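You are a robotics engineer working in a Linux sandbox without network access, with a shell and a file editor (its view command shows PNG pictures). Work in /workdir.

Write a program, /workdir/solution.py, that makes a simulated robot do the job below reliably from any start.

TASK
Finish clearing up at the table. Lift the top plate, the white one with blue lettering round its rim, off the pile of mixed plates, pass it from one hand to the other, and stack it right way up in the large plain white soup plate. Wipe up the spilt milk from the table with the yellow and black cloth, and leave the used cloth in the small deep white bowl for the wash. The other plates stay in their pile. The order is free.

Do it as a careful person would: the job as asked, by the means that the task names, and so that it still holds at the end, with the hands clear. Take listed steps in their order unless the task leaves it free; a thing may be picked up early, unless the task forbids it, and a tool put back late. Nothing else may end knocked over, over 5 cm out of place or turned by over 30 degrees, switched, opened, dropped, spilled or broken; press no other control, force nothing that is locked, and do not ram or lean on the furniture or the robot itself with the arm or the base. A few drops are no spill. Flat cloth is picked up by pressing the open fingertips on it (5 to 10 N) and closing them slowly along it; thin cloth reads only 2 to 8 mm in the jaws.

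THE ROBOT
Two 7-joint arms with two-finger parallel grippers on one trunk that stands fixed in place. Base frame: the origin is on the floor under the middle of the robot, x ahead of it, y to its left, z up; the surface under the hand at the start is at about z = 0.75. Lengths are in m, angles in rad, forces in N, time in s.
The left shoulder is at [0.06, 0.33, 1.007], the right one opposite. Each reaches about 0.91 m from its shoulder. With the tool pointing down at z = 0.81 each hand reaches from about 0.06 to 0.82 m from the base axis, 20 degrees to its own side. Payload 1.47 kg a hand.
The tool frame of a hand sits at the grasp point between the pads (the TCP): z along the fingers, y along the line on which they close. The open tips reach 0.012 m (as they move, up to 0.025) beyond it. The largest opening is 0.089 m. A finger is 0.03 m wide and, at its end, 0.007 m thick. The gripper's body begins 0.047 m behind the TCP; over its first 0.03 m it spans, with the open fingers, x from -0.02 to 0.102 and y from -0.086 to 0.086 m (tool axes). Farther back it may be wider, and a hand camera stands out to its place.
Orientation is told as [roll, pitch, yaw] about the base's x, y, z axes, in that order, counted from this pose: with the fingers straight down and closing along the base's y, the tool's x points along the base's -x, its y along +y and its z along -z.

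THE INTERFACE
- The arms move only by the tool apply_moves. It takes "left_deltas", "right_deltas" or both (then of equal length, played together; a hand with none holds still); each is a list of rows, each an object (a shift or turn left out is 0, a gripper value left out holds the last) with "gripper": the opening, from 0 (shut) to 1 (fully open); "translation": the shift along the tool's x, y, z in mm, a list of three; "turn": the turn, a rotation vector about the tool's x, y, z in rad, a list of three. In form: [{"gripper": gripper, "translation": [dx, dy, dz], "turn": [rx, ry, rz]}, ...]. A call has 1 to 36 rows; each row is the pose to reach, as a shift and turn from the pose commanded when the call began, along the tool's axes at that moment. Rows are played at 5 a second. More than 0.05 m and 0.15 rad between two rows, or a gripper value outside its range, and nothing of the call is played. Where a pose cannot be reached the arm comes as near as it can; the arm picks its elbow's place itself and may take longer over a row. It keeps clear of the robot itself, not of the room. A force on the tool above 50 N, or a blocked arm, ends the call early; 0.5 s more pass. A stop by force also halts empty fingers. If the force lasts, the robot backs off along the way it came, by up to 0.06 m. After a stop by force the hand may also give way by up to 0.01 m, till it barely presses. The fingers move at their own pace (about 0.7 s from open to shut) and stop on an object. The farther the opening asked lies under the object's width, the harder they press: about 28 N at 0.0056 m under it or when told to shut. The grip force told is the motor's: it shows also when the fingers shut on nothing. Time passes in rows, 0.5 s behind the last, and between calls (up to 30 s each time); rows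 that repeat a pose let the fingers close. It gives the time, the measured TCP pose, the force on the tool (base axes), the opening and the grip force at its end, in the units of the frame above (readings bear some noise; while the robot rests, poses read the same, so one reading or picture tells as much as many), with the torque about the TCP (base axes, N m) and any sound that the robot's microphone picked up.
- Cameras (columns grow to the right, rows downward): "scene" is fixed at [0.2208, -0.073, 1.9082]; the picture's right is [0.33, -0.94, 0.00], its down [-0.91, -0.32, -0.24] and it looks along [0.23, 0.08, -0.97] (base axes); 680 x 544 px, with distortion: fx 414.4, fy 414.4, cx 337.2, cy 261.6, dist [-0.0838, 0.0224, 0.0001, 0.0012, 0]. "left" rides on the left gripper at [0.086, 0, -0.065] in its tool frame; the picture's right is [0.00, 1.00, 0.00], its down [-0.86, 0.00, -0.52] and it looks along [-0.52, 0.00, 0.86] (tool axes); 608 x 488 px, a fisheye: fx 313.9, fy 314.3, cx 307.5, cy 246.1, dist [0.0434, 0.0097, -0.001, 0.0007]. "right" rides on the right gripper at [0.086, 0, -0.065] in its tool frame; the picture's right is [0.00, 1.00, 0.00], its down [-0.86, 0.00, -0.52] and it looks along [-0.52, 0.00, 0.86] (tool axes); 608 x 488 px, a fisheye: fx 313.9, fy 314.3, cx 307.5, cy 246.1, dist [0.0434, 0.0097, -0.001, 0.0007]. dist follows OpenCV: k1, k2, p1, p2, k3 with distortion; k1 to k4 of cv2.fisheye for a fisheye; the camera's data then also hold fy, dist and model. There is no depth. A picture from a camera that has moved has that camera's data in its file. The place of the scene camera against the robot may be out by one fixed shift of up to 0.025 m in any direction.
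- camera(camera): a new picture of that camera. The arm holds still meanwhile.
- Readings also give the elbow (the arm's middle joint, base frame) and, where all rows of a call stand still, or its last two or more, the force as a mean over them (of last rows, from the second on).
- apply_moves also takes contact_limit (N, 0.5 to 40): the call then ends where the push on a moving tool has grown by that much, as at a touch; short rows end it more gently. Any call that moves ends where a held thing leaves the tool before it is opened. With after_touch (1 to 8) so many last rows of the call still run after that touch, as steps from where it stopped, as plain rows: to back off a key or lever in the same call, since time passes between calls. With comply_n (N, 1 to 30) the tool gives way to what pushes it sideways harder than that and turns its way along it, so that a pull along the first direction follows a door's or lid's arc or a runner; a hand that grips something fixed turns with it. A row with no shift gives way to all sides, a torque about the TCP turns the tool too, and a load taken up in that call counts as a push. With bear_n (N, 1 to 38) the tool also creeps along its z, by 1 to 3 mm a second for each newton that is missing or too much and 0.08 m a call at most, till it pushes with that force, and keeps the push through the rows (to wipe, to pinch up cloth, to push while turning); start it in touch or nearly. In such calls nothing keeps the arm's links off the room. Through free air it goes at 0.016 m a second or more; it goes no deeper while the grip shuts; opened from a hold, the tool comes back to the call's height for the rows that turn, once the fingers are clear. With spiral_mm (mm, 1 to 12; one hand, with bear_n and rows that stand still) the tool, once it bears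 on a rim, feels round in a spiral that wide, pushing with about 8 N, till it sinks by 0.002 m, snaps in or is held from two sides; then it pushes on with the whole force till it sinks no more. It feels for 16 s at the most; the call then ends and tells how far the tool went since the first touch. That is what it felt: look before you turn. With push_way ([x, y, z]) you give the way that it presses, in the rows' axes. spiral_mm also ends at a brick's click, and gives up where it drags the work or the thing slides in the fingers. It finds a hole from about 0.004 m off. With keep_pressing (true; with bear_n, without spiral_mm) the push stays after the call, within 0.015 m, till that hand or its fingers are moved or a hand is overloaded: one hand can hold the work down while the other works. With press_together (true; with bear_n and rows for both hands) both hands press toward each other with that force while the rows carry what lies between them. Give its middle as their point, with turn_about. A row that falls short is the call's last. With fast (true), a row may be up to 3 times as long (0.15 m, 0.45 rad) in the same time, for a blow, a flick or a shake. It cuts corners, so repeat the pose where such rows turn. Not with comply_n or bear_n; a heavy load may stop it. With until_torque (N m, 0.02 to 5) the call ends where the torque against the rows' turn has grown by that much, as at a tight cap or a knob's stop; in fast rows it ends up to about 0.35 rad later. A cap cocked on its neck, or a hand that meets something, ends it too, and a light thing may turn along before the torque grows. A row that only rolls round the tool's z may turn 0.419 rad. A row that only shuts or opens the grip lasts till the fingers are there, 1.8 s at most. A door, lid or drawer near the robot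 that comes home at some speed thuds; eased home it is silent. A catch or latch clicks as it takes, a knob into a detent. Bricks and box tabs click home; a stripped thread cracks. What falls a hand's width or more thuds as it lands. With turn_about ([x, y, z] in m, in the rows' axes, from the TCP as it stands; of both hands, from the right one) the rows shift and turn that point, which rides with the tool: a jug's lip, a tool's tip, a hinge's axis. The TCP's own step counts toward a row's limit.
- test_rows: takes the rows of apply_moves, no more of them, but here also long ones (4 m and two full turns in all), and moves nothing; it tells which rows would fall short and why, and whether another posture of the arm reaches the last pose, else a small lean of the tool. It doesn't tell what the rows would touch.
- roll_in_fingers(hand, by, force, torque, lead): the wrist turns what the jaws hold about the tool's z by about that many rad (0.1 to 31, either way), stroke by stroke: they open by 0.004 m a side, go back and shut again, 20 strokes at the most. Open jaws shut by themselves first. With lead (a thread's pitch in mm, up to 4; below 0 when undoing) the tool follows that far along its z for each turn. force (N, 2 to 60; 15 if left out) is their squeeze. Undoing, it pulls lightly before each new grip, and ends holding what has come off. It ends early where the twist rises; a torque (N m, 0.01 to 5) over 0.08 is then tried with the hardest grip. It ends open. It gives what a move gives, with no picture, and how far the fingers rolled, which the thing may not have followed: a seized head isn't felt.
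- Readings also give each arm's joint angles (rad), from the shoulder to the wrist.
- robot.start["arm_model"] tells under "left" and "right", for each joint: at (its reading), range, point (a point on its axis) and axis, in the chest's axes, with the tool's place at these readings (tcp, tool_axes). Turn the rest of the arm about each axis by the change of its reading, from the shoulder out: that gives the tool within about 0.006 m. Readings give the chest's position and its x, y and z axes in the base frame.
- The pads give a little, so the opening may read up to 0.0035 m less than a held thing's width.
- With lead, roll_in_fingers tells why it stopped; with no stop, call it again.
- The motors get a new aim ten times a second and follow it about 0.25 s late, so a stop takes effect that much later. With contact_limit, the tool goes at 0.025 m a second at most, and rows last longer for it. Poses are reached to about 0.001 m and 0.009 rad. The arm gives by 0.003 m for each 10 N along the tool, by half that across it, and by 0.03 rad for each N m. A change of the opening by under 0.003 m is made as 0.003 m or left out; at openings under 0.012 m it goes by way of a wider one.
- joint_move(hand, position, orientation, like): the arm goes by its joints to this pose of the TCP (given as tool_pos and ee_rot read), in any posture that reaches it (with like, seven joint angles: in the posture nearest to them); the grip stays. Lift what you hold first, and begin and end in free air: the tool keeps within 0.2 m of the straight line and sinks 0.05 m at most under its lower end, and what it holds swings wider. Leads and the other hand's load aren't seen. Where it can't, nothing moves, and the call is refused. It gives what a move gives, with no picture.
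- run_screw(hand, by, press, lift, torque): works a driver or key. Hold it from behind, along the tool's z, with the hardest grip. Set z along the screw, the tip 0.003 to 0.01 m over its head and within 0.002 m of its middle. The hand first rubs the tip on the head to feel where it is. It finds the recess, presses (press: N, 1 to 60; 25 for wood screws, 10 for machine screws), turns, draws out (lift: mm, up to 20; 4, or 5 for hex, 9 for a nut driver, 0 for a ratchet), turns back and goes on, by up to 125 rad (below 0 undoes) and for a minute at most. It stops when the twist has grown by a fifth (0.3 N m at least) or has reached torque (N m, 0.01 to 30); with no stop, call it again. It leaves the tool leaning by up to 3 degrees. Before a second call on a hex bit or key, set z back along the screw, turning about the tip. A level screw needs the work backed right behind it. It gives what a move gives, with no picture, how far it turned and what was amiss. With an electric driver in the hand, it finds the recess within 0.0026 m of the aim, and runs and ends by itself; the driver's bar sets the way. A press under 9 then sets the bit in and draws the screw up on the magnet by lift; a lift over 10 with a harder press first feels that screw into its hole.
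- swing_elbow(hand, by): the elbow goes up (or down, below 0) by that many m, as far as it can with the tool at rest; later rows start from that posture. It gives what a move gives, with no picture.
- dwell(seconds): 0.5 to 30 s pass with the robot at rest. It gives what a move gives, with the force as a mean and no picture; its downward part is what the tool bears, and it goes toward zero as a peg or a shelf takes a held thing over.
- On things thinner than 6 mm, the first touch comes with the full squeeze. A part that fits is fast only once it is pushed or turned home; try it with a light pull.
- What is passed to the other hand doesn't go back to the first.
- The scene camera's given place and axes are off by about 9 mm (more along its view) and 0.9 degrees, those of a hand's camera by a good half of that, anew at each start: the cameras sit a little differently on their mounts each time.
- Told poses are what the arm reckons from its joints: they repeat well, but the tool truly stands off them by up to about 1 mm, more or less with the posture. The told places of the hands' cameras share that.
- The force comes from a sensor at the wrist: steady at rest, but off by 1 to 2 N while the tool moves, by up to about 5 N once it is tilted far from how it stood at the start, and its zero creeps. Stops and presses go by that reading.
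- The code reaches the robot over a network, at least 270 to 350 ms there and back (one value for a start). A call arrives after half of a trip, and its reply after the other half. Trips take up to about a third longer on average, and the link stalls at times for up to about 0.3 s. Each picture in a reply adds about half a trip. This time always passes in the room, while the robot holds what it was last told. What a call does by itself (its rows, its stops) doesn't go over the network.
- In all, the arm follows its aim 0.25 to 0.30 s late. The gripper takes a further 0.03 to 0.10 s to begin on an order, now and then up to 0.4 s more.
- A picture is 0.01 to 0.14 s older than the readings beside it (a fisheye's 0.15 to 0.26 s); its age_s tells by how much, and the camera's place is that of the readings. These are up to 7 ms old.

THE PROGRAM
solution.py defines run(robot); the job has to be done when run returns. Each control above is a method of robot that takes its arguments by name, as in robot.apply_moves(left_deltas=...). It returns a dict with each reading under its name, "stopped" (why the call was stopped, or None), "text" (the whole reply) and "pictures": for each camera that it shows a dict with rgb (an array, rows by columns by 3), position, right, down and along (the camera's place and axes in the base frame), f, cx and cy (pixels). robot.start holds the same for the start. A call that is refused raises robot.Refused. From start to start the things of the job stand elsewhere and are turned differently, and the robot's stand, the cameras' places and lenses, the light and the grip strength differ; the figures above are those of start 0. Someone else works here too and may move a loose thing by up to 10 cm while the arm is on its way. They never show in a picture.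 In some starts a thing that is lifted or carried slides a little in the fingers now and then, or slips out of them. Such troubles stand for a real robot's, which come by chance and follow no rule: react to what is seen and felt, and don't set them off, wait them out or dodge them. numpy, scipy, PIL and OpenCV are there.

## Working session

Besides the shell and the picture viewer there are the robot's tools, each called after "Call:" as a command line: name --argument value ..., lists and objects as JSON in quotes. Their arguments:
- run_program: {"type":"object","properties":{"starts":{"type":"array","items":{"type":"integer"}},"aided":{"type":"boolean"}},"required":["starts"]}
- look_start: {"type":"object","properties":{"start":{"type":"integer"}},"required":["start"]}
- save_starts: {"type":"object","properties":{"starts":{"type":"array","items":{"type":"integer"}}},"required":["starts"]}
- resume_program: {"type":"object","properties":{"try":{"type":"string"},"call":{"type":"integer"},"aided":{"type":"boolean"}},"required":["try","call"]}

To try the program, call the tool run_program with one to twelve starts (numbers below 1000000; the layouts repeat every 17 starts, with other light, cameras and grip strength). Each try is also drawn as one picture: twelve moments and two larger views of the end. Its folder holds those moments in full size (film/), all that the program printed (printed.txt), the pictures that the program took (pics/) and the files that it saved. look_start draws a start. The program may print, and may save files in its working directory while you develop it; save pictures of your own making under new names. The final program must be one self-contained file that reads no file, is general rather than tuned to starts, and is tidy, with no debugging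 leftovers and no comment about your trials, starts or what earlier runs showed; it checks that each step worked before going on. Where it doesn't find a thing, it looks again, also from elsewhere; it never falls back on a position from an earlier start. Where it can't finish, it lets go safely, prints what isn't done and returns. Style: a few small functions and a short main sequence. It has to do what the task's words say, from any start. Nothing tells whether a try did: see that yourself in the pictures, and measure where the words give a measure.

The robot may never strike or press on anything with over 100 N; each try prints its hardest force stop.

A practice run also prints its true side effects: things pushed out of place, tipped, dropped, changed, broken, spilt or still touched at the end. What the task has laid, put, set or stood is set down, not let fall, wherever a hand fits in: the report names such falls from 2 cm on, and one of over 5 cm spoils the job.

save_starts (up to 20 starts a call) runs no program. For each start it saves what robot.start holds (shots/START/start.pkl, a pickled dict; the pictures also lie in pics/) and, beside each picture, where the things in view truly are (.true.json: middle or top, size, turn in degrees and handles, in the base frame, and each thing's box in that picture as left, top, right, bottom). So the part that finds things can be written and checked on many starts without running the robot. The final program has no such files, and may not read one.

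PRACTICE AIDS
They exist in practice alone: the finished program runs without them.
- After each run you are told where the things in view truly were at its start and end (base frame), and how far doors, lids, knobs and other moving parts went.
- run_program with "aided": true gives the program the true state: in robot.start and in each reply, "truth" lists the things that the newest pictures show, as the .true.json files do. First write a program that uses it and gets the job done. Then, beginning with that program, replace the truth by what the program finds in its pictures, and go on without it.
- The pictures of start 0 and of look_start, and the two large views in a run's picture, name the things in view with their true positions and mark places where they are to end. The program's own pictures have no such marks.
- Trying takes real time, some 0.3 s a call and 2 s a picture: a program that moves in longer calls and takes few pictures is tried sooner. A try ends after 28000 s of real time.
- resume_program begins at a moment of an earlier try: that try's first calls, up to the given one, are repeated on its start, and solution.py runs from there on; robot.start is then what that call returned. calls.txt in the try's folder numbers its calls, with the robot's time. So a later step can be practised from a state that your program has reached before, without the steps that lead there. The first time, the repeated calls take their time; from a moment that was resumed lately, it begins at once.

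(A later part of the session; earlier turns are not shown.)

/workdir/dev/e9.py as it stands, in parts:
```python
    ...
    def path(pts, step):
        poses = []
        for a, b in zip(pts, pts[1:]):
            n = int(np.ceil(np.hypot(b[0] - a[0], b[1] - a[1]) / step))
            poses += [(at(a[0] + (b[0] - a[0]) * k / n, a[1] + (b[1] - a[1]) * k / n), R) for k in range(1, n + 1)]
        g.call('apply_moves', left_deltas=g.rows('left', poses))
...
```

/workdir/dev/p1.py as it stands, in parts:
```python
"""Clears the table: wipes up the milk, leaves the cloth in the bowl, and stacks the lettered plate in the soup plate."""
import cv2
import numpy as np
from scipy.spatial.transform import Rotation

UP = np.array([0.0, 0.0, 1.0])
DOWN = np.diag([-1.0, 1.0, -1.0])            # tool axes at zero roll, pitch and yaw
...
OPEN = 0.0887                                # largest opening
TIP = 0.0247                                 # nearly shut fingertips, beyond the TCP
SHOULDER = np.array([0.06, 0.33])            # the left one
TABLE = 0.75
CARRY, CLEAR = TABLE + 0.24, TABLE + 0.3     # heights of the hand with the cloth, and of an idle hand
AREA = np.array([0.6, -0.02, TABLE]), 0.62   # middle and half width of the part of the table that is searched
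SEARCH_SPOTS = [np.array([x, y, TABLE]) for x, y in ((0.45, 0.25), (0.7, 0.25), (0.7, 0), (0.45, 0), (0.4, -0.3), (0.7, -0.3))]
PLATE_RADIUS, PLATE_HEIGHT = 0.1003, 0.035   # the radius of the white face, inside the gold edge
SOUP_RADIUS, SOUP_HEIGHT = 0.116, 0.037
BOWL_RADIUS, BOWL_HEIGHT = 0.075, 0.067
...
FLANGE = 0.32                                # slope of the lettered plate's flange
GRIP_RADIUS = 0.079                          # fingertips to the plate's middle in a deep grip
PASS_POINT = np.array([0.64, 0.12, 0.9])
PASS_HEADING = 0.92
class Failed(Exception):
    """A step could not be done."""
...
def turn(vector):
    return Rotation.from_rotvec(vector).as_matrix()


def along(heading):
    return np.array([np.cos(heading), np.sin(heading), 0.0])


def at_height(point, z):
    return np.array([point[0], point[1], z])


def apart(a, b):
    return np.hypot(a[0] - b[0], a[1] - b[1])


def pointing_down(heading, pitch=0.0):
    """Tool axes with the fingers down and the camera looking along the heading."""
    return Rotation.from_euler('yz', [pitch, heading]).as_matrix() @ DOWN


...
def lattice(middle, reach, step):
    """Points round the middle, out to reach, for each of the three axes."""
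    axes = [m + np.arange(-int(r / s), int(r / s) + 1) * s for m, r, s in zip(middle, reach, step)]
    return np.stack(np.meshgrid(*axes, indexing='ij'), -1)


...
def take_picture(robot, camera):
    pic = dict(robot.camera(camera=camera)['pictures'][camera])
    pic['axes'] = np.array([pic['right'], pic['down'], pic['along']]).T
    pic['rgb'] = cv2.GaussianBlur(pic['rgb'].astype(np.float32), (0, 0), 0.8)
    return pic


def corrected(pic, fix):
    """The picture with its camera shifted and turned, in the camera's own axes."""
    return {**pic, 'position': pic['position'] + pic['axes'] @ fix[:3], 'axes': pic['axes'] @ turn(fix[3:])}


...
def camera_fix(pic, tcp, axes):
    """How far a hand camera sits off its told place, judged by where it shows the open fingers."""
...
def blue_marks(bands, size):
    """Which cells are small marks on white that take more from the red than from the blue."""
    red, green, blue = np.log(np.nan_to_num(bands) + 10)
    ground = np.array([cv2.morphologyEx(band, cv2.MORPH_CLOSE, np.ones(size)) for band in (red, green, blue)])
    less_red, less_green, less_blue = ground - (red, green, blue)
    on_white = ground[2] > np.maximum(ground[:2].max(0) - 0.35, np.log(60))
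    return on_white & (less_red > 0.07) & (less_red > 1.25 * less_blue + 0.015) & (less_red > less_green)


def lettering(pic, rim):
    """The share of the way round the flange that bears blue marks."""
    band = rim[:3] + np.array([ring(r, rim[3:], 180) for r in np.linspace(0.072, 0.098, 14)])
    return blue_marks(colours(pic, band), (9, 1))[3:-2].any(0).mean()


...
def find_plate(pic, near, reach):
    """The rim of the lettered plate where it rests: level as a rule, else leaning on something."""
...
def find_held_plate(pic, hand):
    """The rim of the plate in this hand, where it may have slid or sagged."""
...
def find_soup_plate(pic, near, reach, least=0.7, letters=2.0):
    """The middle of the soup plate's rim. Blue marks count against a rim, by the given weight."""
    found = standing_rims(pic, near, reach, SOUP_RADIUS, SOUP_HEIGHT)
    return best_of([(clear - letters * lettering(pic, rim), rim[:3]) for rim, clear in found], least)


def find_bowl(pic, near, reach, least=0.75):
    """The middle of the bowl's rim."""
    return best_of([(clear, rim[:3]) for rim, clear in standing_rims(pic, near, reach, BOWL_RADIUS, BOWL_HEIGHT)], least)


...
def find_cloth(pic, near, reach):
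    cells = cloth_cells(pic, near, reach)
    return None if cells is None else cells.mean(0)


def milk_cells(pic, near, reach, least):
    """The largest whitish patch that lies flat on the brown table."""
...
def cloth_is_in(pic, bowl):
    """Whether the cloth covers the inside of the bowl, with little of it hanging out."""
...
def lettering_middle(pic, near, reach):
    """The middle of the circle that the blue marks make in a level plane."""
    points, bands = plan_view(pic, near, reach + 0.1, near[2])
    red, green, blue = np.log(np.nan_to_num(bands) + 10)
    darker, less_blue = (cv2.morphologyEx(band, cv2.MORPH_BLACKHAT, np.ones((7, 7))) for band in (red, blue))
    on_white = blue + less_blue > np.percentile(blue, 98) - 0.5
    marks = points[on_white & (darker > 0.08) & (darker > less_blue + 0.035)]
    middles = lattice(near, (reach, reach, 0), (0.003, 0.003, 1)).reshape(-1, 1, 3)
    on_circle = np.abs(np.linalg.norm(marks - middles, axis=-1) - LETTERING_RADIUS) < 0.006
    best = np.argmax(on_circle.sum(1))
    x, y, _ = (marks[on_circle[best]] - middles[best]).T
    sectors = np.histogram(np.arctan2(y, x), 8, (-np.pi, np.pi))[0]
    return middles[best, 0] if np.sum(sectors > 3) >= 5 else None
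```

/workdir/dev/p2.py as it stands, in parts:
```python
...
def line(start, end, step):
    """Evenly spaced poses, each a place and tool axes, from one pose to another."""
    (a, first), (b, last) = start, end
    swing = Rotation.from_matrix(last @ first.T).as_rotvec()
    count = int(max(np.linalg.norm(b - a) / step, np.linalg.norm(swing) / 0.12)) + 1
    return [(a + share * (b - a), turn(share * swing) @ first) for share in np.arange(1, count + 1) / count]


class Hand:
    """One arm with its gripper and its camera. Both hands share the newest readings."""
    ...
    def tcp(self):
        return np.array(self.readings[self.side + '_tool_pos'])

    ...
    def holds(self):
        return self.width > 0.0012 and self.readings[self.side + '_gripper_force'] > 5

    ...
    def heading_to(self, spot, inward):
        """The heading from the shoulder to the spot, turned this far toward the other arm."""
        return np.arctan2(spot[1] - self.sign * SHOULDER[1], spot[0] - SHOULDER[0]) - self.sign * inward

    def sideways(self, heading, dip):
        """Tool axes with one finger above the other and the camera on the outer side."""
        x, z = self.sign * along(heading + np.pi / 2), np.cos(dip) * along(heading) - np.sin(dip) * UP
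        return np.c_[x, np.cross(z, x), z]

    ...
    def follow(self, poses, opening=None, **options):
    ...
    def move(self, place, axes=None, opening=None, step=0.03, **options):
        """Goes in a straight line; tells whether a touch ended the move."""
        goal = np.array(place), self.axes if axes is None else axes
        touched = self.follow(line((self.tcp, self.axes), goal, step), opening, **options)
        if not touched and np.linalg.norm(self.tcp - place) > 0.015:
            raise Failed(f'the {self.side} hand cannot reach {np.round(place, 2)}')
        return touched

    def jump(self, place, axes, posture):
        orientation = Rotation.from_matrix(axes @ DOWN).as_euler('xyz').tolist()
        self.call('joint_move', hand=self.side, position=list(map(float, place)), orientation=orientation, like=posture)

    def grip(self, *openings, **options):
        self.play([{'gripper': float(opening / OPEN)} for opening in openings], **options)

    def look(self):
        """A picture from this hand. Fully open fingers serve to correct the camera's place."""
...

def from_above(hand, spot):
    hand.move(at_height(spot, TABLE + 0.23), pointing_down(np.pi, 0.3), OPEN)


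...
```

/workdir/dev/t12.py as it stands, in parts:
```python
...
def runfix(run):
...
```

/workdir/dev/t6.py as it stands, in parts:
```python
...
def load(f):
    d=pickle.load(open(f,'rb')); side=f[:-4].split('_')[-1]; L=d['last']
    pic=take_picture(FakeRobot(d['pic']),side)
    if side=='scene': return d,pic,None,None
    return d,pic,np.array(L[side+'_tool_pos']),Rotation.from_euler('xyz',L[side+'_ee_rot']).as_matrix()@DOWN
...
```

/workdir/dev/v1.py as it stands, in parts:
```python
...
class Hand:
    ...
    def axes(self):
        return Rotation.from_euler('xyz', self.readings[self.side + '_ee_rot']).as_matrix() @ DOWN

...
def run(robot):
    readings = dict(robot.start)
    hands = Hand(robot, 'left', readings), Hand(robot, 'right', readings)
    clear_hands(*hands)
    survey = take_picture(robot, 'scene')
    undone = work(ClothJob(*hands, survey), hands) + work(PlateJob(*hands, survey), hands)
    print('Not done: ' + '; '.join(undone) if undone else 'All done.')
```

```bash
cd /workdir && for r in runs/013* runs/015* runs/017*; do echo -n "${r:5} "; grep -E 'set_down' $r/trace.txt | head -1 | sed -E 's/.*p=\[([^]]*)\] F=(\[[^]]*\]).*/\1 \2/' | tr '\n' ' '; grep -E 'find_cloth' $r/trace.txt | sed -E 's/.*-> //' | tr '\n' ' '; echo; done
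```

```text
013_start0 0.8018, -0.0832, 0.801 [0.6, -0.8, -1.7] 
013_start5 0.7871, -0.272, 0.7997 [-0.7, -0.4, 0.8] 
015_start20 0.8012, -0.0851, 0.8013 [2.1, 1.2, -1.0] [0.669, -0.0812, 0.775] [0.6695, -0.0852, 0.775] [0.6648, -0.0854, 0.775] 
015_start27 0.8029, -0.0838, 0.8009 [0.9, 0.2, 0.4] [0.6787, -0.0869, 0.775] [0.6743, -0.0874, 0.775] [0.6664, -0.0867, 0.775] 
015_start30 0.8383, -0.2273, 0.8026 [-0.9, 3.4, 0.4] [0.7075, -0.2258, 0.775] [0.711, -0.2342, 0.775] [0.7075, -0.2373, 0.775] 
015_start31 0.8357, -0.1873, 0.8037 [2.8, -0.5, 1.5] [0.7276, -0.1844, 0.775] [0.7138, -0.1847, 0.775] [0.7113, -0.186, 0.775] 
015_start32 0.8005, -0.1324, 0.8006 [1.1, 1.4, 0.1] [0.6638, -0.1506, 0.775] [0.6658, -0.1368, 0.775] [0.6677, -0.1335, 0.775] 
015_start33 0.7948, -0.1777, 0.801 [1.0, 0.2, -0.3] [0.6737, -0.1598, 0.775] [0.6712, -0.1848, 0.775] [0.6644, -0.1856, 0.775] 
015_start34 0.8044, -0.0854, 0.801 [2.2, 1.5, -1.7] [0.6684, -0.0849, 0.775] [0.6625, -0.0841, 0.775] [0.6598, -0.0856, 0.775] 
015_start35 0.8043, -0.0842, 0.8016 [0.5, 0.9, 0.7] [0.6827, -0.0868, 0.775] [0.6669, -0.0844, 0.775] [0.662, -0.0851, 0.775] 
017_start1001 0.8056, -0.1324, 0.8004 [0.5, -0.4, 0.1] [0.683, -0.1353, 0.775] [0.6707, -0.1367, 0.775] [0.6641, -0.1361, 0.775] 
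017_start10010 0.8459, -0.1793, 0.8016 [0.1, 0.4, 1.2] [0.7019, -0.2181, 0.775] [0.709, -0.1846, 0.775] [0.7109, -0.1838, 0.775] 
017_start11011 0.7833, -0.2664, 0.7994 [1.6, 0.6, -0.7] [0.6739, -0.2886, 0.775] [0.6682, -0.2859, 0.775] [0.6584, -0.2863, 0.775] 
017_start12012 0.8007, -0.0812, 0.8003 [2.0, -0.4, -0.5] [0.6638, -0.0952, 0.775] [0.665, -0.0852, 0.775] [0.6618, -0.0854, 0.775] 
017_start2002 0.835, -0.2224, 0.7998 [0.4, -0.6, 0.7] [0.6997, -0.2253, 0.775] [0.7103, -0.2341, 0.775] [0.713, -0.2327, 0.775] 
017_start3003 0.7788, -0.2739, 0.8023 [1.3, -0.7, -0.6] [0.6611, -0.2915, 0.775] [0.6676, -0.2862, 0.775] [0.6631, -0.2876, 0.775] 
017_start4004 0.7962, -0.1796, 0.8004 [-0.1, 0.1, 0.2] [0.6614, -0.1709, 0.775] [0.6662, -0.1862, 0.775] [0.664, -0.1869, 0.775] 
017_start5005 0.8031, -0.1311, 0.7999 [0.2, 0.1, 0.3] [0.6756, -0.1191, 0.775] [0.6731, -0.1343, 0.775] [0.6727, -0.1323, 0.775] 
017_start6006 0.7832, -0.2755, 0.8012 [1.0, 0.5, -0.5] [0.663, -0.2404, 0.775] [0.6681, -0.2836, 0.775] [0.6692, -0.2826, 0.775] 
017_start7007 0.8056, -0.0831, 0.8005 [0.0, 0.8, -1.1] [0.6319, -0.097, 0.775] [0.6579, -0.0863, 0.775] [0.6565, -0.0867, 0.775] 
017_start8008 0.8042, -0.0859, 0.8016 [1.8, 1.2, 1.1] [0.681, -0.0598, 0.775] [0.6742, -0.0847, 0.775] [0.6691, -0.0884, 0.775] 
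017_start9009 0.7919, -0.1804, 0.7995 [1.3, 0.7, 0.6] [0.6631, -0.1837, 0.775] [0.6619, -0.1855, 0.775] [0.6548, -0.1869, 0.775] 
```

```bash
cd /workdir && python - <<'E'
import pickle
res=pickle.load(open('/tmp/t12.pkl','rb'))
for r in res:
    if r[0].startswith('016') and r[8] and r[8]>6: print(*r)
E
```

```text
016_start40 28 scene _drop<carry 0.87 0.21 [ 8. 10. 46.] 1 18 0.849 0.1
016_start40 80 scene _drop<carry 0.97 0.33 [11. 16. -1.] 3 15 0.786 0.1
016_start40 84 left is_stacked 0.92 0.38 [-0.  0.  1.] 13 15 0.786 0.1
016_start40 86 right is_stacked 0.87 0.18 [-3.  5. 27.] 1 15 0.786 0.8
016_start40 88 right seek<lift 0.04 0.02 [ 2. 44.  2.] 7 15 0.786 0.8
016_start41 30 scene _drop<carry 0.72 0.17 [-18.  -4.  29.] 18 18 0.849 0.6
016_start41 82 scene _drop<carry 0.88 0.21 [-13.  -8.   3.] 13 14 0.785 0.7
016_start41 86 left is_stacked 0.92 0.33 [0. 0. 1.] 12 14 0.785 0.1
016_start41 88 right is_stacked 0.53 0.11 [-1.  1. 28.] 1 14 0.785 0.8
016_start41 90 right seek<lift 0.06 0.04 [-23.   3.  47.] 7 14 0.785 0.7
016_start41 94 scene guesses<seek 0.12 0.04 [-37.  36. 157.] 26 14 0.785 0.7
016_start41 95 left guesses<seek 0.97 0.32 [0. 2. 1.] 13 14 0.785 0.7
016_start41 97 right seek<lift 0.89 0.18 [-2. -0. 27.] 2 14 0.785 0.7
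016_start41 98 right guesses<seek 0.75 0.15 [-3. -1. 29.] 1 14 0.785 0.7
016_start41 106 right seek<lift 0.24 0.08 [-5. 28.  7.] 5 14 0.785 0.7
016_start41 110 right seek<lift 0.13 0.03 [ 16.  56. -22.] 6 14 0.785 0.7
016_start41 112 right seek<lift 0.16 0.06 [-41. -56.  72.] 16 14 0.785 0.7
016_start41 114 left is_stacked 0.96 0.37 [0. 1. 1.] 12 14 0.785 0.1
016_start41 116 right is_stacked 0.73 0.33 [ 3.  2. -7.] 11 14 0.785 0.7
016_start41 118 right seek<lift 0.07 0.03 [-28.   3.  44.] 2 14 0.785 0.8
016_start41 119 scene guesses<seek 0.91 0.22 [ -8. -11.  -9.] 6 14 0.785 0.1
016_start41 121 right seek<lift 0.92 0.18 [-6. -4. 28.] 1 14 0.785 0.1
016_start41 122 left guesses<seek 0.99 0.37 [ 1. -0. -0.] 12 14 0.785 0.1
016_start41 124 right seek<lift 0.78 0.16 [-4. -2. 29.] 2 14 0.785 0.8
016_start41 125 right guesses<seek 0.78 0.16 [-4. -2. 28.] 1 14 0.785 0.9
016_start41 131 right seek<lift 0.22 0.07 [-16.   8.  26.] 2 14 0.785 0.8
016_start41 135 right seek<lift 0.12 0.03 [ -1.  41. -13.] 5 14 0.785 0.7
016_start41 137 right seek<lift 0.3 0.11 [-42. -55.  74.] 16 14 0.785 0.7
016_start41 139 left is_stacked 0.97 0.38 [0. 1. 0.] 12 14 0.785 0.1
016_start41 141 right is_stacked 0.73 0.31 [ 3.  2. -7.] 11 14 0.785 0.8
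016_start41 143 right seek<lift 0.07 0.03 [-23.  10.  34.] 1 14 0.785 0.7
016_start41 147 scene guesses<seek 0.09 0.03 [-0. 46. 59.] 19 14 0.785 0.7
016_start41 148 left guesses<seek 0.99 0.34 [ 0. -0. -0.] 14 14 0.785 0.7
016_start41 150 right seek<lift 0.69 0.14 [-3.  1. 29.] 1 14 0.785 0.8
016_start41 151 right guesses<seek 0.59 0.24 [ 4.  5. -6.] 7 14 0.785 0.8
016_start41 153 right seek<lift 0.72 0.14 [-4. -2. 28.] 1 14 0.785 0.8
016_start42 30 scene _drop<carry 0.97 0.22 [ -3.  19. -20.] 14 17 0.849 0.1
016_start42 35 scene _drop<carry 0.98 0.27 [ -8.  11. -12.] 6 20 0.781 0.1
016_start42 39 left seek<lift 0.92 0.2 [0. 1. 2.] 20 20 0.781 0.7
016_start42 40 scene guesses<seek 0.98 0.3 [ -8.  12. -13.] 6 20 0.781 0.1
016_start42 42 left seek<lift 0.92 0.18 [-0. -1.  1.] 20 20 0.781 0.7
016_start42 43 left guesses<seek 1.0 0.22 [-1. -1.  1.] 20 20 0.781 0.7
016_start42 45 left seek<lift 1.0 0.24 [ 1. -3. -3.] 18 20 0.781 0.1
016_start42 46 right guesses<seek 1.0 0.33 [0. 3. 1.] 20 20 0.781 0.7
016_start42 48 left seek<lift 1.0 0.28 [ 0. -1.  1.] 20 20 0.781 0.7
016_start42 50 left seek<lift 1.0 0.21 [ 0. -0.  1.] 20 20 0.781 0.7
016_start42 52 left seek<lift 0.86 0.17 [-2.  0.  1.] 21 20 0.781 0.7
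016_start42 54 left seek<lift 1.0 0.23 [-0.  0.  1.] 20 20 0.781 0.7
016_start42 56 left seek<lift 0.93 0.25 [ 1. -2.  0.] 18 20 0.781 0.1
016_start42 58 left seek<lift 0.0 0.0 [  74. -229.   57.] 1 20 0.781 0.7
016_start42 62 scene guesses<seek 0.94 0.3 [-9. 10. -9.] 6 20 0.781 0.1
016_start42 64 left seek<lift 0.92 0.18 [-0. -1.  0.] 20 20 0.781 0.8
016_start42 66 left hook_plate<lif 0.48 0.12 [ 11. -12.  -6.] 21 20 0.781 0.8
016_start42 70 left seek<lift 1.0 0.22 [-0. -0.  1.] 20 20 0.781 0.8
016_start42 71 scene guesses<seek 0.93 0.29 [ -9.  10. -10.] 6 20 0.781 0.1
016_start42 73 left seek<lift 1.0 0.21 [-0. -0.  2.] 20 20 0.781 0.8
016_start42 74 left guesses<seek 1.0 0.21 [-0. -1.  0.] 20 20 0.781 0.8
016_start42 75 right guesses<seek 1.0 0.32 [1. 3. 1.] 21 20 0.781 0.8
016_start42 77 left seek<lift 1.0 0.24 [ 0. -1.  0.] 20 20 0.781 0.7
016_start42 79 left hook_plate<lif 0.76 0.21 [ 13. -14.  -8.] 21 20 0.781 0.8
016_start42 83 left seek<lift 1.0 0.2 [-0. -1.  0.] 20 20 0.781 0.7
016_start42 84 scene guesses<seek 0.93 0.3 [-9. 10. -8.] 6 20 0.781 0.1
016_start42 86 left seek<lift 1.0 0.24 [-0. -1.  0.] 20 20 0.781 0.8
016_start42 88 left hook_plate<lif 0.27 0.07 [ 10. -11.  -6.] 21 20 0.781 0.8
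016_start42 92 left seek<lift 0.83 0.17 [-0. -0.  1.] 20 20 0.781 0.8
016_start42 93 scene guesses<seek 0.94 0.27 [ -8.  11. -11.] 6 20 0.781 0.1
016_start42 95 left seek<lift 1.0 0.22 [-0. -1.  0.] 20 20 0.781 0.8
016_start42 96 left guesses<seek 1.0 0.21 [-0. -1.  0.] 20 20 0.781 0.8
016_start42 98 left seek<lift 1.0 0.2 [-1. -1.  0.] 20 20 0.781 0.8
016_start42 99 right guesses<seek 1.0 0.32 [1. 3. 1.] 20 20 0.781 0.7
016_start42 101 left seek<lift 1.0 0.21 [-0. -1.  0.] 20 20 0.781 0.7
016_start42 103 left seek<lift 0.81 0.16 [-2. -0.  1.] 21 20 0.781 0.7
016_start42 105 left seek<lift 0.83 0.17 [ 0. -0.  1.] 20 20 0.781 0.7
016_start42 107 left seek<lift 0.88 0.28 [ 1. -1.  0.] 17 20 0.781 0.1
016_start42 109 left seek<lift 1.0 0.24 [1. 1. 1.] 20 20 0.781 0.8
016_start42 111 left hook_plate<lif 0.68 0.18 [ 13. -13.  -7.] 21 20 0.781 0.8
016_start42 115 left seek<lift 1.0 0.23 [-0. -1.  1.] 20 20 0.781 0.7
016_start42 116 scene guesses<seek 0.95 0.27 [-10.   8.  -4.] 5 20 0.781 0.1
016_start42 118 left seek<lift 1.0 0.23 [-0. -1.  1.] 20 20 0.781 0.8
016_start42 120 left hook_plate<lif 0.57 0.15 [ 13. -14.  -8.] 21 20 0.781 0.8
016_start42 124 left seek<lift 1.0 0.24 [-0. -0.  1.] 20 20 0.781 0.8
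016_start42 126 left seek<lift 1.0 0.27 [ 1. -2. -3.] 18 20 0.781 0.1
016_start42 128 left seek<lift 1.0 0.22 [-0. -0.  1.] 20 20 0.781 0.8
016_start42 130 left hook_plate<lif 0.78 0.2 [ 11. -12.  -7.] 21 20 0.781 0.8
```

```bash
cd /workdir && cat > dev/t13.py <<'E'
import sys; sys.path.insert(0,'dev')
from t12 import *
import v1
class H:
    def __init__(s,L,side):
        s.sign=1 if side=='left' else -1; s.tcp=np.array(L[side+'_tool_pos']); s.axes=Rotation.from_euler('xyz',L[side+'_ee_rot']).as_matrix()@DOWN
    def tip(s): return s.tcp+TIP*s.axes[:,2]
    def ahead(s): return along(np.arctan2(s.axes[1,2],s.axes[0,2]))
def rated(f,*a):
    got=[]; orig=p1.best_of
    def spy(r,least):
        got[:]=[max(r,key=lambda i:i[0],default=(0,None))]; return orig(r,least)
    p1.best_of=spy; x=f(*a); p1.best_of=orig
    return got[0]
def job(run):
    fx=runfix(run); tr=open(run+'/trace.txt').read(); o='%-14s'%run[5:]
    for n,cam,where,name,val in re.findall(r'^(\d+) picture (\w+) (\S+)\n(?: +camera_fix.*\n)? +(find_held_plate|find_soup_plate) -> (.*)',tr,re.M):
        d,pic,p,R=load(f'{run}/c{int(n):03d}_{cam}.pkl'); pic=corrected(pic,fx[cam]); old=eval(val)
        if name=='find_held_plate':
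            r,x=rated(find_held_plate,pic,H(d['last'],'left' if cam=='right' else 'right'))
            o+=' H%.2f/%.2f(%d)'%(r,lettering(pic,x),np.linalg.norm(x[:3]-old[:3])*1000 if old else -1)
        elif where.startswith('seek'):
            r,x=rated(find_soup_plate,pic,np.array(old),0.25); o+=' S%.2f(%d)'%(r,apart(x,old)*1000)
        elif where.startswith('is_st'):
            m=p1.lettering_middle(pic,np.array(old)+.003*UP,.06); m0=v1.lettering_middle(pic,np.array(old)+.003*UP,.06)
            o+=' M%s/%s'%tuple('-' if k is None else round(apart(k,old)*1000) for k in (m,m0))
    f=sorted(glob.glob(run+'/c*_scene.pkl'))[0]; d,pic,p,R=load(f)
    r,x=rated(find_soup_plate,pic,*AREA); o+=' sceneS%.2f(%d)'%(r,apart(x,old)*1000)
    r,x=rated(find_plate,pic,*AREA); o+=' sceneP%.2f(%d)'%(r,apart(x,np.array(old)+[-.008,.427,0])*1000)
    return o
if __name__=='__main__':
    runs=sum([sorted(glob.glob(f'runs/{g}*')) for g in sys.argv[1:]],[])
    print('\n'.join(Pool(2).map(job,runs)))
E
python - <<'E'
import re
s=open('/workdir/dev/p1.py').read()
old=s[s.index("    red, green, blue = np.log(np.nan_to_num(bands) + 10)\n    darker, less_blue"):s.index("    middles = lattice(near, (reach, reach, 0), (0.003")]
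s=s.replace(old,"    marks = points[blue_marks(bands, (7, 7))]\n")
open('/workdir/dev/p1.py','w').write(s)
E
python dev/t13.py 015 017
```

```text
015_start20    S1.00(0) H0.95/0.37(0) H0.96/0.44(0) M3/3 sceneS1.00(16) sceneP1.00(12)
015_start27    S1.00(0) H0.96/0.38(0) H0.97/0.43(0) M6/7 sceneS0.99(21) sceneP1.00(23)
015_start30    S1.00(0) H0.95/0.31(0) H0.97/0.37(0) M7/7 sceneS0.86(1) sceneP1.00(5)
015_start31    S1.00(0) H0.97/0.42(0) H0.99/0.40(0) M3/3 sceneS1.00(18) sceneP1.00(9)
015_start32    S1.00(0) H0.95/0.40(0) H0.98/0.38(0) M7/7 sceneS1.00(20) sceneP1.00(22)
015_start33    S1.00(0) H0.95/0.41(0) H0.98/0.38(0) M3/3 sceneS1.00(30) sceneP1.00(26)
015_start34    S1.00(0) H0.95/0.35(0) H0.97/0.41(0) M3/3 sceneS1.00(10) sceneP0.82(1)
015_start35    S1.00(0) H0.98/0.37(0) H0.97/0.43(0) M6/6 sceneS1.00(29) sceneP1.00(21)
017_start1001  S1.00(0) H0.96/0.37(0) H0.97/0.41(0) M4/4 sceneS1.00(26) sceneP0.86(15)
017_start10010 S1.00(0) H0.96/0.35(0) H0.97/0.34(0) M6/6 sceneS0.78(32) sceneP0.97(34)
017_start11011 S1.00(0) H0.94/0.37(0) H0.98/0.35(0) M3/3 sceneS1.00(15) sceneP0.99(13)
017_start12012 S1.00(0) H0.98/0.38(0) H0.97/0.42(0) M3/3 sceneS1.00(12) sceneP1.00(18)
017_start2002  S1.00(0) H0.98/0.38(0) H0.95/0.37(0) M3/3 sceneS0.88(11) sceneP1.00(14)
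017_start3003  S1.00(0) H0.93/0.38(0) H0.95/0.36(0) M3/3 sceneS1.00(8) sceneP1.00(11)
017_start4004  S1.00(0) H0.95/0.41(0) H0.97/0.37(0) M4/7 sceneS1.00(16) sceneP1.00(17)
017_start5005  S1.00(0) H0.95/0.41(0) H0.97/0.42(0) M6/6 sceneS1.00(19) sceneP1.00(19)
017_start6006  S1.00(0) H0.97/0.37(0) H0.98/0.37(0) M3/3 sceneS1.00(34) sceneP1.00(31)
017_start7007  S1.00(0) H0.95/0.37(0) H0.97/0.41(0) M6/3 sceneS1.00(28) sceneP0.92(30)
017_start8008  S1.00(0) H0.95/0.39(0) H0.96/0.42(0) M0/0 sceneS0.89(34) sceneP1.00(29)
017_start9009  S1.00(0) H0.95/0.39(0) H0.97/0.36(0) M3/3 sceneS0.73(2) sceneP1.00(8)
```

```bash
cd /workdir && cp dev/p2.py dev/p2_v1.py && python - <<'E'
s=open('dev/p2.py').read()
head=s[:s.index("def from_above(hand, spot):")]
tail='''def view_from(hand, place, axes):
    """Takes the open hand to a place to look from, but not far into the other arm's half."""
    x, y, z = place
    hand.move((x, hand.sign * max(hand.sign * y, -0.08), z), axes, OPEN)


def from_above(hand, spot):
    view_from(hand, at_height(spot, TABLE + 0.23), pointing_down(np.pi, 0.3))


def from_side(hand, spot):
    heading = hand.heading_to(spot, 0.4)
    view_from(hand, at_height(spot, TABLE + 0.31) - 0.2 * along(heading), hand.sideways(heading, 0.7))


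def rise(hand, z, step):
    if hand.tcp[2] < z - 0.01:
        hand.move(at_height(hand.tcp, z), step=step)


def withdraw(hand):
    """Takes an empty hand back along its fingers and up, clear of everything."""
    if not hand.holds() and hand.tcp[2] < CLEAR - 0.05:
        hand.move(hand.tcp - 0.05 * hand.axes[:, 2], opening=max(hand.width, 0.014), step=0.005)
        rise(hand, CLEAR, 0.03)


def park(*hands):
    """Takes empty hands to their own sides, out of each other's way and out of the scene camera's view."""
    for hand in hands:
        withdraw(hand)
        hand.move((0.42, hand.sign * 0.42, 1.12))


def lower(hand):
    """Lowers what the hand holds until something takes its weight."""
    if not hand.move(at_height(hand.tcp, TABLE + 0.02), step=0.0012, contact_limit=4):
        raise Failed('nothing took the weight')


def let_go(hand):
    hand.move(hand.tcp + 0.005 * UP, opening=hand.width + 0.01, step=0.002)
    hand.move(hand.tcp - 0.048 * hand.axes[:, 2], step=0.003)
    withdraw(hand)


class Thing:
    """Something on the table: how it is found, and where it was seen last."""

    def __init__(self, name, finder):
        self.name, self.finder, self.place = name, finder, None

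    def glances(self, robot, near, reach):
        """Where each camera shows the thing, as the hands stand."""
        found = (self.finder(take_picture(robot, camera), near, reach) for camera in ('scene', 'left', 'right'))
        return (spot for spot in found if spot is not None)

    def seek(self, hand, view):
        """Looks where the thing may be until the hand's camera shows it from near by."""
        for spot in chain([self.place], self.glances(hand.robot, *AREA), SEARCH_SPOTS):
            for _ in range(3):
                if spot is None:
                    break
                try:
                    view(hand, spot)
                except Failed:
                    break
                aim, spot = spot, self.finder(hand.look(), spot, 0.25)
                if spot is not None and apart(spot, aim) < 0.05:
                    self.place = spot
                    return spot
        raise Failed(f'the {self.name} is not to be seen')


def survey(left, right, things):
    """Notes where the scene camera shows the things, with both hands out of its way."""
    park(left, right)
    pic = take_picture(left.robot, 'scene')
    for thing in things:
        thing.place = thing.finder(pic, *AREA)


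# ---------------------------------------------------------------- the cloth

class ClothJob:
    """The right hand wipes up the milk and leaves the cloth in the bowl, while the left one watches."""

    def __init__(self, left, right):
        self.left, self.right, self.spill = left, right, None
        self.milk, self.bowl, self.cloth = Thing('milk', find_milk), Thing('bowl', find_bowl), Thing('cloth', find_cloth)
        self.ready = self.put_away = False

    def steps(self):
        return {'wiping up the milk': self.ready and self.spill is None, 'leaving the cloth in the bowl': self.put_away}

    def prepare(self):
        survey(self.left, self.right, (self.milk, self.bowl, self.cloth))
        self.right.jump((0.35, -0.6, 1.1), pointing_down(np.pi), [-0.7, 0, 0, 1.7, 0, 1.4, -0.7])
        self.left.jump((0.45, 0.33, 1.17), pointing_down(-1.5, -0.35), [0, 0, 0, 1.7, 0.3, 1.4, 1.4])
        self.bowl.seek(self.right, from_above)
        self.milk.seek(self.right, from_above)
        self.spill = milk_cells(self.right.look(), self.milk.place, 0.2, 40)
        self.ready = self.spill is not None

    def pick(self):
        """Presses the open fingertips on the cloth and closes them along it."""
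        hand = self.right
        spot = self.cloth.seek(hand, from_above)
        in_bowl = apart(spot, self.bowl.place) < BOWL_RADIUS + 0.03
        opening = 0.05 if in_bowl else OPEN
        axes = pointing_down(np.pi, np.clip(4 * (apart(spot, SHOULDER * [1, -1]) - 0.7), 0, 0.4))
        hand.move(at_height(spot, TABLE + 0.15), axes)
        now = find_cloth(hand.look(), spot, 0.2)
        if now is None or apart(now, spot) > 0.03:
            raise Failed('the cloth has moved')
        if in_bowl:
            spot = self.bowl.place + (spot - self.bowl.place) * min(0.02 / apart(spot, self.bowl.place), 1)
        hand.move(at_height(spot, TABLE + (0.12 if in_bowl else 0.07)), axes, opening)
        hand.move(at_height(spot, TABLE + 0.012), axes, step=0.004, contact_limit=4)
        hand.grip(opening, opening, *np.linspace(opening, 0, 13), 0, 0, bear_n=6)
        if not hand.holds():
            raise Failed('the fingers missed the cloth')
        self.put_away = False

    def bowl_has_moved(self):
        """Notes it if the left camera, or else the scene camera, shows the bowl somewhere else."""
        seen, slack = find_bowl(self.left.look(), self.bowl.place, 0.14, 0.55), 0.025
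        if seen is None:
            seen, slack = find_bowl(take_picture(self.left.robot, 'scene'), self.bowl.place, 0.16), 0.05
        if seen is None or apart(seen, self.bowl.place) < slack:
            return False
        self.bowl.place = seen
        return True

    def off_the_bowl(self, point):
        away = at_height(point - self.bowl.place, 0)
        return point + away * max(0.14 / np.linalg.norm(away) - 1, 0)

    def wipe(self):
        """Presses the cloth on the spill, rubs out to its edge and back in, and looks at what is left."""
        hand, axes = self.right, pointing_down(np.pi)
        middle = self.spill.mean(0)
        radius = np.clip(np.linalg.norm(self.spill - middle, axis=1).max() + 0.003, 0.025, 0.07)
        self.bowl_has_moved()
        hand.move(self.off_the_bowl(at_height(middle, CARRY)), axes, step=0.02)
        hand.move(at_height(hand.tcp, TABLE + 0.08), axes, step=0.012)
        hand.move(at_height(hand.tcp, TABLE + 0.022), axes, step=0.004, contact_limit=4)
        radii = radius * np.r_[np.linspace(0.1, 1, 12), np.ones(20), np.linspace(1, 0.2, 24)]
        path = [self.off_the_bowl(middle + r * along(0.4 * k)) for k, r in enumerate(radii)]
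        for part in (path[:28], path[28:]):
            hand.follow([(at_height(point, hand.tcp[2]), axes) for point in part], bear_n=6)
        rise(hand, CARRY, 0.015)
        if not hand.holds():
            raise Failed('the cloth has slipped out')
        self.spill = milk_cells(self.left.look(), self.milk.place, 0.2, 40)

    def leave_in_bowl(self):
        hand, axes = self.right, pointing_down(np.pi)
        for height in (CARRY, TABLE + 0.19):
            hand.move(at_height(self.bowl.place, height), axes, step=0.02)
            if self.bowl_has_moved():
                raise Failed('the bowl has moved')
        hand.move(at_height(self.bowl.place, TABLE + 0.048), axes, step=0.006, contact_limit=4)
        if hand.tcp[2] > TABLE + BOWL_HEIGHT + 0.015:
            raise Failed('the cloth does not go into the bowl')
        hand.grip(0.05, 0.05)
        self.cloth.place = self.bowl.place
        rise(hand, CARRY, 0.015)

    def check(self):
        """Looks from above whether the cloth lies in the bowl and the table is clean."""
        from_above(self.right, self.bowl.place)
        pic = self.right.look()
        bowl = find_bowl(pic, self.bowl.place, 0.14, 0.4)
        self.bowl.place = self.bowl.place if bowl is None else bowl
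        self.put_away = cloth_is_in(pic, self.bowl.place)
        from_above(self.right, self.milk.place)
        self.spill = milk_cells(self.right.look(), self.milk.place, 0.2, 60)

    def attempt(self):
        if not self.ready:
            self.prepare()
        if not self.right.holds():
            self.pick()
        rise(self.right, CARRY, 0.015)
        for _ in range(4):
            if self.spill is not None:
                self.wipe()
        self.leave_in_bowl()
        self.check()


# ---------------------------------------------------------------- the plate

def hook_plate(hand, rim, attempt):
    """Slips the lower finger between the top plate and the one below it, and closes on the flange."""
    heading = hand.heading_to(rim, 0.4 + (0, 0, 0.2, -0.2)[attempt % 4])
    axes, opening, gap = hand.sideways(heading, FLANGE), 0.02, (-0.006, -0.0035, -0.0085)[attempt % 3]

    def pose(radius, height):
        """The lower fingertip this far from the plate's middle and this high over its rim."""
        return rim[:3] - radius * along(heading) + height * UP + axes @ [0, hand.sign * opening / 2, -TIP], axes

    hand.move(*pose(0.14, 0.09), opening)
    rim, before = find_plate(hand.look(), rim, 0.03), rim
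    if rim is None or apart(rim, before) > 0.02:
        raise Failed('the plate has moved')
    hand.move(*pose(0.128, 0), step=0.02)
    if hand.move(*pose(0.106, gap), step=0.005, contact_limit=4):
        raise Failed('the finger met the pile too early')
    hand.move(*pose(0.08, gap), step=0.001, contact_limit=3)
    edge = (pose(0, 0)[0] - hand.tcp) @ along(heading)
    corners = pose(edge, gap), pose(edge, gap + 0.011), pose(edge - 0.005, gap + 0.027)
    hand.follow(line(*corners[:2], 0.003) + line(*corners[1:], 0.003))
    hand.move(*pose(edge - 0.028, gap + 0.022), step=0.0015)
    hand.grip(0, 0)


def pinch_plate(hand, rim, heading, dip, opening):
    """Closes on the flange of a plate whose rim is free."""
    tilt = turn([*rim[3:], 0])
    axes = tilt @ hand.sideways(heading, dip)
    goal = rim[:3] - tilt @ (GRIP_RADIUS * along(heading) + 0.0085 * UP) - TIP * axes[:, 2]
    before = goal - 0.05 * axes[:, 2]
    hand.move(at_height(before, max(before[2] + 0.06, TABLE + 0.17)), axes, opening)
    if not hand.move(before, axes, step=0.005, contact_limit=4):
        hand.move(goal, axes, step=0.005, contact_limit=4)
    if np.linalg.norm(hand.tcp - goal) > 0.012:
        raise Failed(f'the {hand.side} fingers did not get round the rim')
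    hand.grip(0, 0, 0, 0, 0, comply_n=2)


def free_heading(hand, rim, soup):
    """The handiest heading along which the rim of a loose plate stands clear of the table and the soup plate."""
    for inward in (0.4, 0.7, 0.1, 1.0, -0.2, 1.3, -0.5):
        heading = hand.heading_to(rim, inward)
        edge = rim[:3] - PLATE_RADIUS * turn([*rim[3:], 0]) @ along(heading)
        if edge[2] > TABLE + 0.028 + SOUP_HEIGHT * (apart(edge, soup) < SOUP_RADIUS + 0.005) / 2:
            return heading
    raise Failed('the fingers cannot get under the rim')


def carry(hand, middle, heading):
    """Brings the middle of the held plate's rim to this place."""
    axes = hand.sideways(heading, FLANGE)
    rise(hand, PASS_POINT[2], 0.006)
    hand.move(middle - GRIP_RADIUS * along(heading) - 0.008 * UP - TIP * axes[:, 2], axes, step=0.015)


class PlateJob:
    """The left hand lifts the plate off the pile, and the right one takes it over and stacks it."""

    def __init__(self, left, right):
        self.left, self.right, self.lifts = left, right, 0
        self.plate, self.soup = Thing('lettered plate', find_plate), Thing('soup plate', self.find_soup)
        self.ready = self.passed = self.stacked = False

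    def steps(self):
        return {'passing the plate from hand to hand': self.passed, 'stacking it in the soup plate': self.stacked}

    def find_soup(self, pic, near, reach):
        found = find_soup_plate(pic, near, reach)
        on_pile = found is not None and self.plate.place is not None and apart(found, self.plate.place) < 0.15
        return None if on_pile else found

    def prepare(self):
        survey(self.left, self.right, (self.plate, self.soup))
        for hand in (self.right, self.left):
            hand.jump((0.55, hand.sign * 0.3, 1.08), hand.sideways(-hand.sign * 0.5, 0.7),
                      [-hand.sign * 0.5, 0.3, 0.1, 2.0, 2.3, 0.7, -1.2])
        self.plate.seek(self.left, from_side)
        self.soup.seek(self.right, from_side)
        self.ready = True

    def lift(self, hand):
        """Takes the plate from the pile, or from wherever it has come to rest."""
        if self.lifts:
            survey(self.left, self.right, [self.plate])
        self.lifts += 1
        rim = self.plate.seek(self.left, from_side)
        if hand is self.right:
            park(self.left)
        if rim[2] > TABLE + 0.07 and np.hypot(*rim[3:]) < 0.12 and apart(rim, self.soup.place) > 0.2:
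            hook_plate(hand, rim, self.lifts - 1)
        else:
            pinch_plate(hand, rim, free_heading(hand, rim, self.soup.place), 0.5, 0.026)
        if not hand.holds() or hand.width > 0.009:
            hand.grip(0.026, 0.026)
            raise Failed('the fingers did not close on the plate alone')

    def hand_over(self):
        left, right = self.left, self.right
        if not right.holds():
            carry(left, PASS_POINT, -PASS_HEADING)
            for heading, dip, back, up in ((PASS_HEADING, 0.6, 0.16, 0.15), (PASS_HEADING - 0.2, 0.8, 0.19, 0.2)):
                right.move(PASS_POINT - back * along(PASS_HEADING) + up * UP, right.sideways(heading, dip), OPEN)
                rim = find_held_plate(right.look(), left)
                if rim is not None:
                    break
            else:
                raise Failed('the plate is not to be seen in the left hand')
            pinch_plate(right, rim, PASS_HEADING, FLANGE, 0.034)
        if not right.holds():
            raise Failed('the right fingers missed the plate')
        left.grip(0.035, 0.035)
        self.passed = True
        left.move(left.tcp - 0.07 * left.axes[:, 2], step=0.01)
        withdraw(left)

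    def hover(self):
        """Holds the plate just short of the soup plate until a fresh look shows that in the expected place."""
        left, right = self.left, self.right
        for _ in range(4):
            soup = self.soup.place
            heading = right.heading_to(soup, 0.8)
            carry(right, at_height(soup, PASS_POINT[2]) - 0.03 * along(heading), heading)
            from_side(left, soup - 0.05 * along(heading))
            seen = find_soup_plate(right.look(), soup, 0.13, 0.55, 0)
            seen = find_soup_plate(left.look(), soup, 0.13, 0.55, 1) if seen is None else seen
            if seen is None:
                park(left)
                carry(right, PASS_POINT - 0.12 * along(PASS_HEADING), PASS_HEADING)
                self.soup.place = next(self.soup.glances(left.robot, soup, 0.25), soup)
                continue
            self.soup.place = seen
            if apart(seen, soup) < 0.02:
                return
        raise Failed('the soup plate is not to be seen')

    def stack(self):
        self.hover()
        hand, rim = self.right, find_held_plate(self.left.look(), self.right)
        offset = GRIP_RADIUS * hand.ahead() if rim is None else rim[:3] - hand.tip()
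        sag = 0 if rim is None else 2 * PLATE_RADIUS * np.hypot(*rim[3:])
        over = at_height(self.soup.place - offset, TABLE + SOUP_HEIGHT + 0.025 + sag) - TIP * hand.axes[:, 2]
        hand.move(at_height(over, hand.tcp[2]), step=0.01)
        if not hand.move(over, step=0.006, contact_limit=4):
            lower(hand)
        if hand.tip()[2] > TABLE + SOUP_HEIGHT + 0.018 + sag / 2:
            raise Failed('the plate does not go into the soup plate')
        let_go(hand)

    def is_stacked(self):
        """Whether the lettering lies face up round the middle of the soup plate, as either hand sees it."""
        for hand in (self.left, self.right):
            from_side(hand, self.soup.place)
            pic = hand.look()
            soup = find_soup_plate(pic, self.soup.place, 0.13, 0.6, 0)
            middle = None if soup is None else lettering_middle(pic, soup + 0.003 * UP, 0.06)
            if middle is not None and apart(middle, soup) < 0.02:
                return True
        return False

    def attempt(self):
        if not self.ready:
            self.prepare()
        if not self.passed:
            if not self.left.holds() and not self.right.holds():
                self.lift(self.left)
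            self.hand_over()
        elif not self.right.holds():
            park(self.right)
            if not self.is_stacked():
                self.lift(self.right)
        if self.right.holds():
            self.stack()
        self.stacked = self.is_stacked()


# ---------------------------------------------------------------- the whole job

def work(job, hands, attempts=7):
    """Tries until the job is done; failing that, sets down whatever is held. Returns the steps that are left."""
    for _ in range(attempts):
        try:
            for hand in hands:
                withdraw(hand)
            job.attempt()
        except Failed as why:
            print(f'Trying again: {why}')
        if all(job.steps().values()):
            break
    for hand in hands:
        try:
            if hand.holds():
                lower(hand)
                let_go(hand)
            withdraw(hand)
        except Failed as why:
            print(f'While letting go: {why}')
    return [step for step, done in job.steps().items() if not done]


def run(robot):
    readings = dict(robot.start)
    hands = Hand(robot, 'left', readings), Hand(robot, 'right', readings)
    undone = work(ClothJob(*hands), hands) + work(PlateJob(*hands), hands)
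    print('Not done: ' + '; '.join(undone) if undone else 'All done.')
'''
open('dev/p2.py','w').write(head+tail)
s=open('dev/p1.py').read()
s=s.replace('"""\nimport cv2\n','"""\nfrom itertools import chain\n\nimport cv2\n')
open('dev/p1.py','w').write(s)
E
cat > dev/faults.py <<'E'

# ---- development only: the fingers let the plate go at chosen moments
PLANS = [['pile', 'right_carry'], ['left_carry', 'over_soup'], ['left_early', 'right_late']]
FAULTS = []
def _drop(hand, tag):
    print('FAULT', tag, file=_log, flush=True)
    print('FAULT', tag)
    hand.grip(0.016, 0.016, 0.016)
    hand.grip(0, 0)
    if hand.holds():
        hand.grip(0.03, 0.03, 0.03)
        hand.grip(0, 0)
    take_picture(hand.robot, 'scene')
    raise Failed('fault ' + tag)
_carry = carry
SHARE = dict(left_carry=0.8, left_early=0.45, right_carry=0.15, right_late=0.6)
def carry(hand, middle, heading):
    tag = FAULTS[0] if FAULTS else ''
    if tag == 'pile' and hand.side == 'left':
        rise(hand, 0.9, 0.006)
        _drop(hand, FAULTS.pop(0))
    if tag.startswith(hand.side):
        mid = at_height(hand.tip() + GRIP_RADIUS * hand.ahead(), 0.9)
        _carry(hand, mid + (middle - mid) * SHARE[tag], heading)
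        _drop(hand, FAULTS.pop(0))
    _carry(hand, middle, heading)
    if tag == 'over_soup' and hand.side == 'right':
        _drop(hand, FAULTS.pop(0))
def run(robot):
    readings = dict(robot.start)
    FAULTS.extend(PLANS[int(round(readings['left_tool_pos'][0] * 1e4)) % 3])
    hands = Hand(robot, 'left', readings), Hand(robot, 'right', readings)
    print(FAULTS, work(PlateJob(*hands), hands))
E
cat dev/p1.py dev/p2.py dev/dbg.py dev/faults.py > solution.py && python -c "
import ast;ast.parse(open('/workdir/solution.py').read())" && python -m pyflakes solution.py 2>&1 | head
```

```text
python3.13: No module named pyflakes
```

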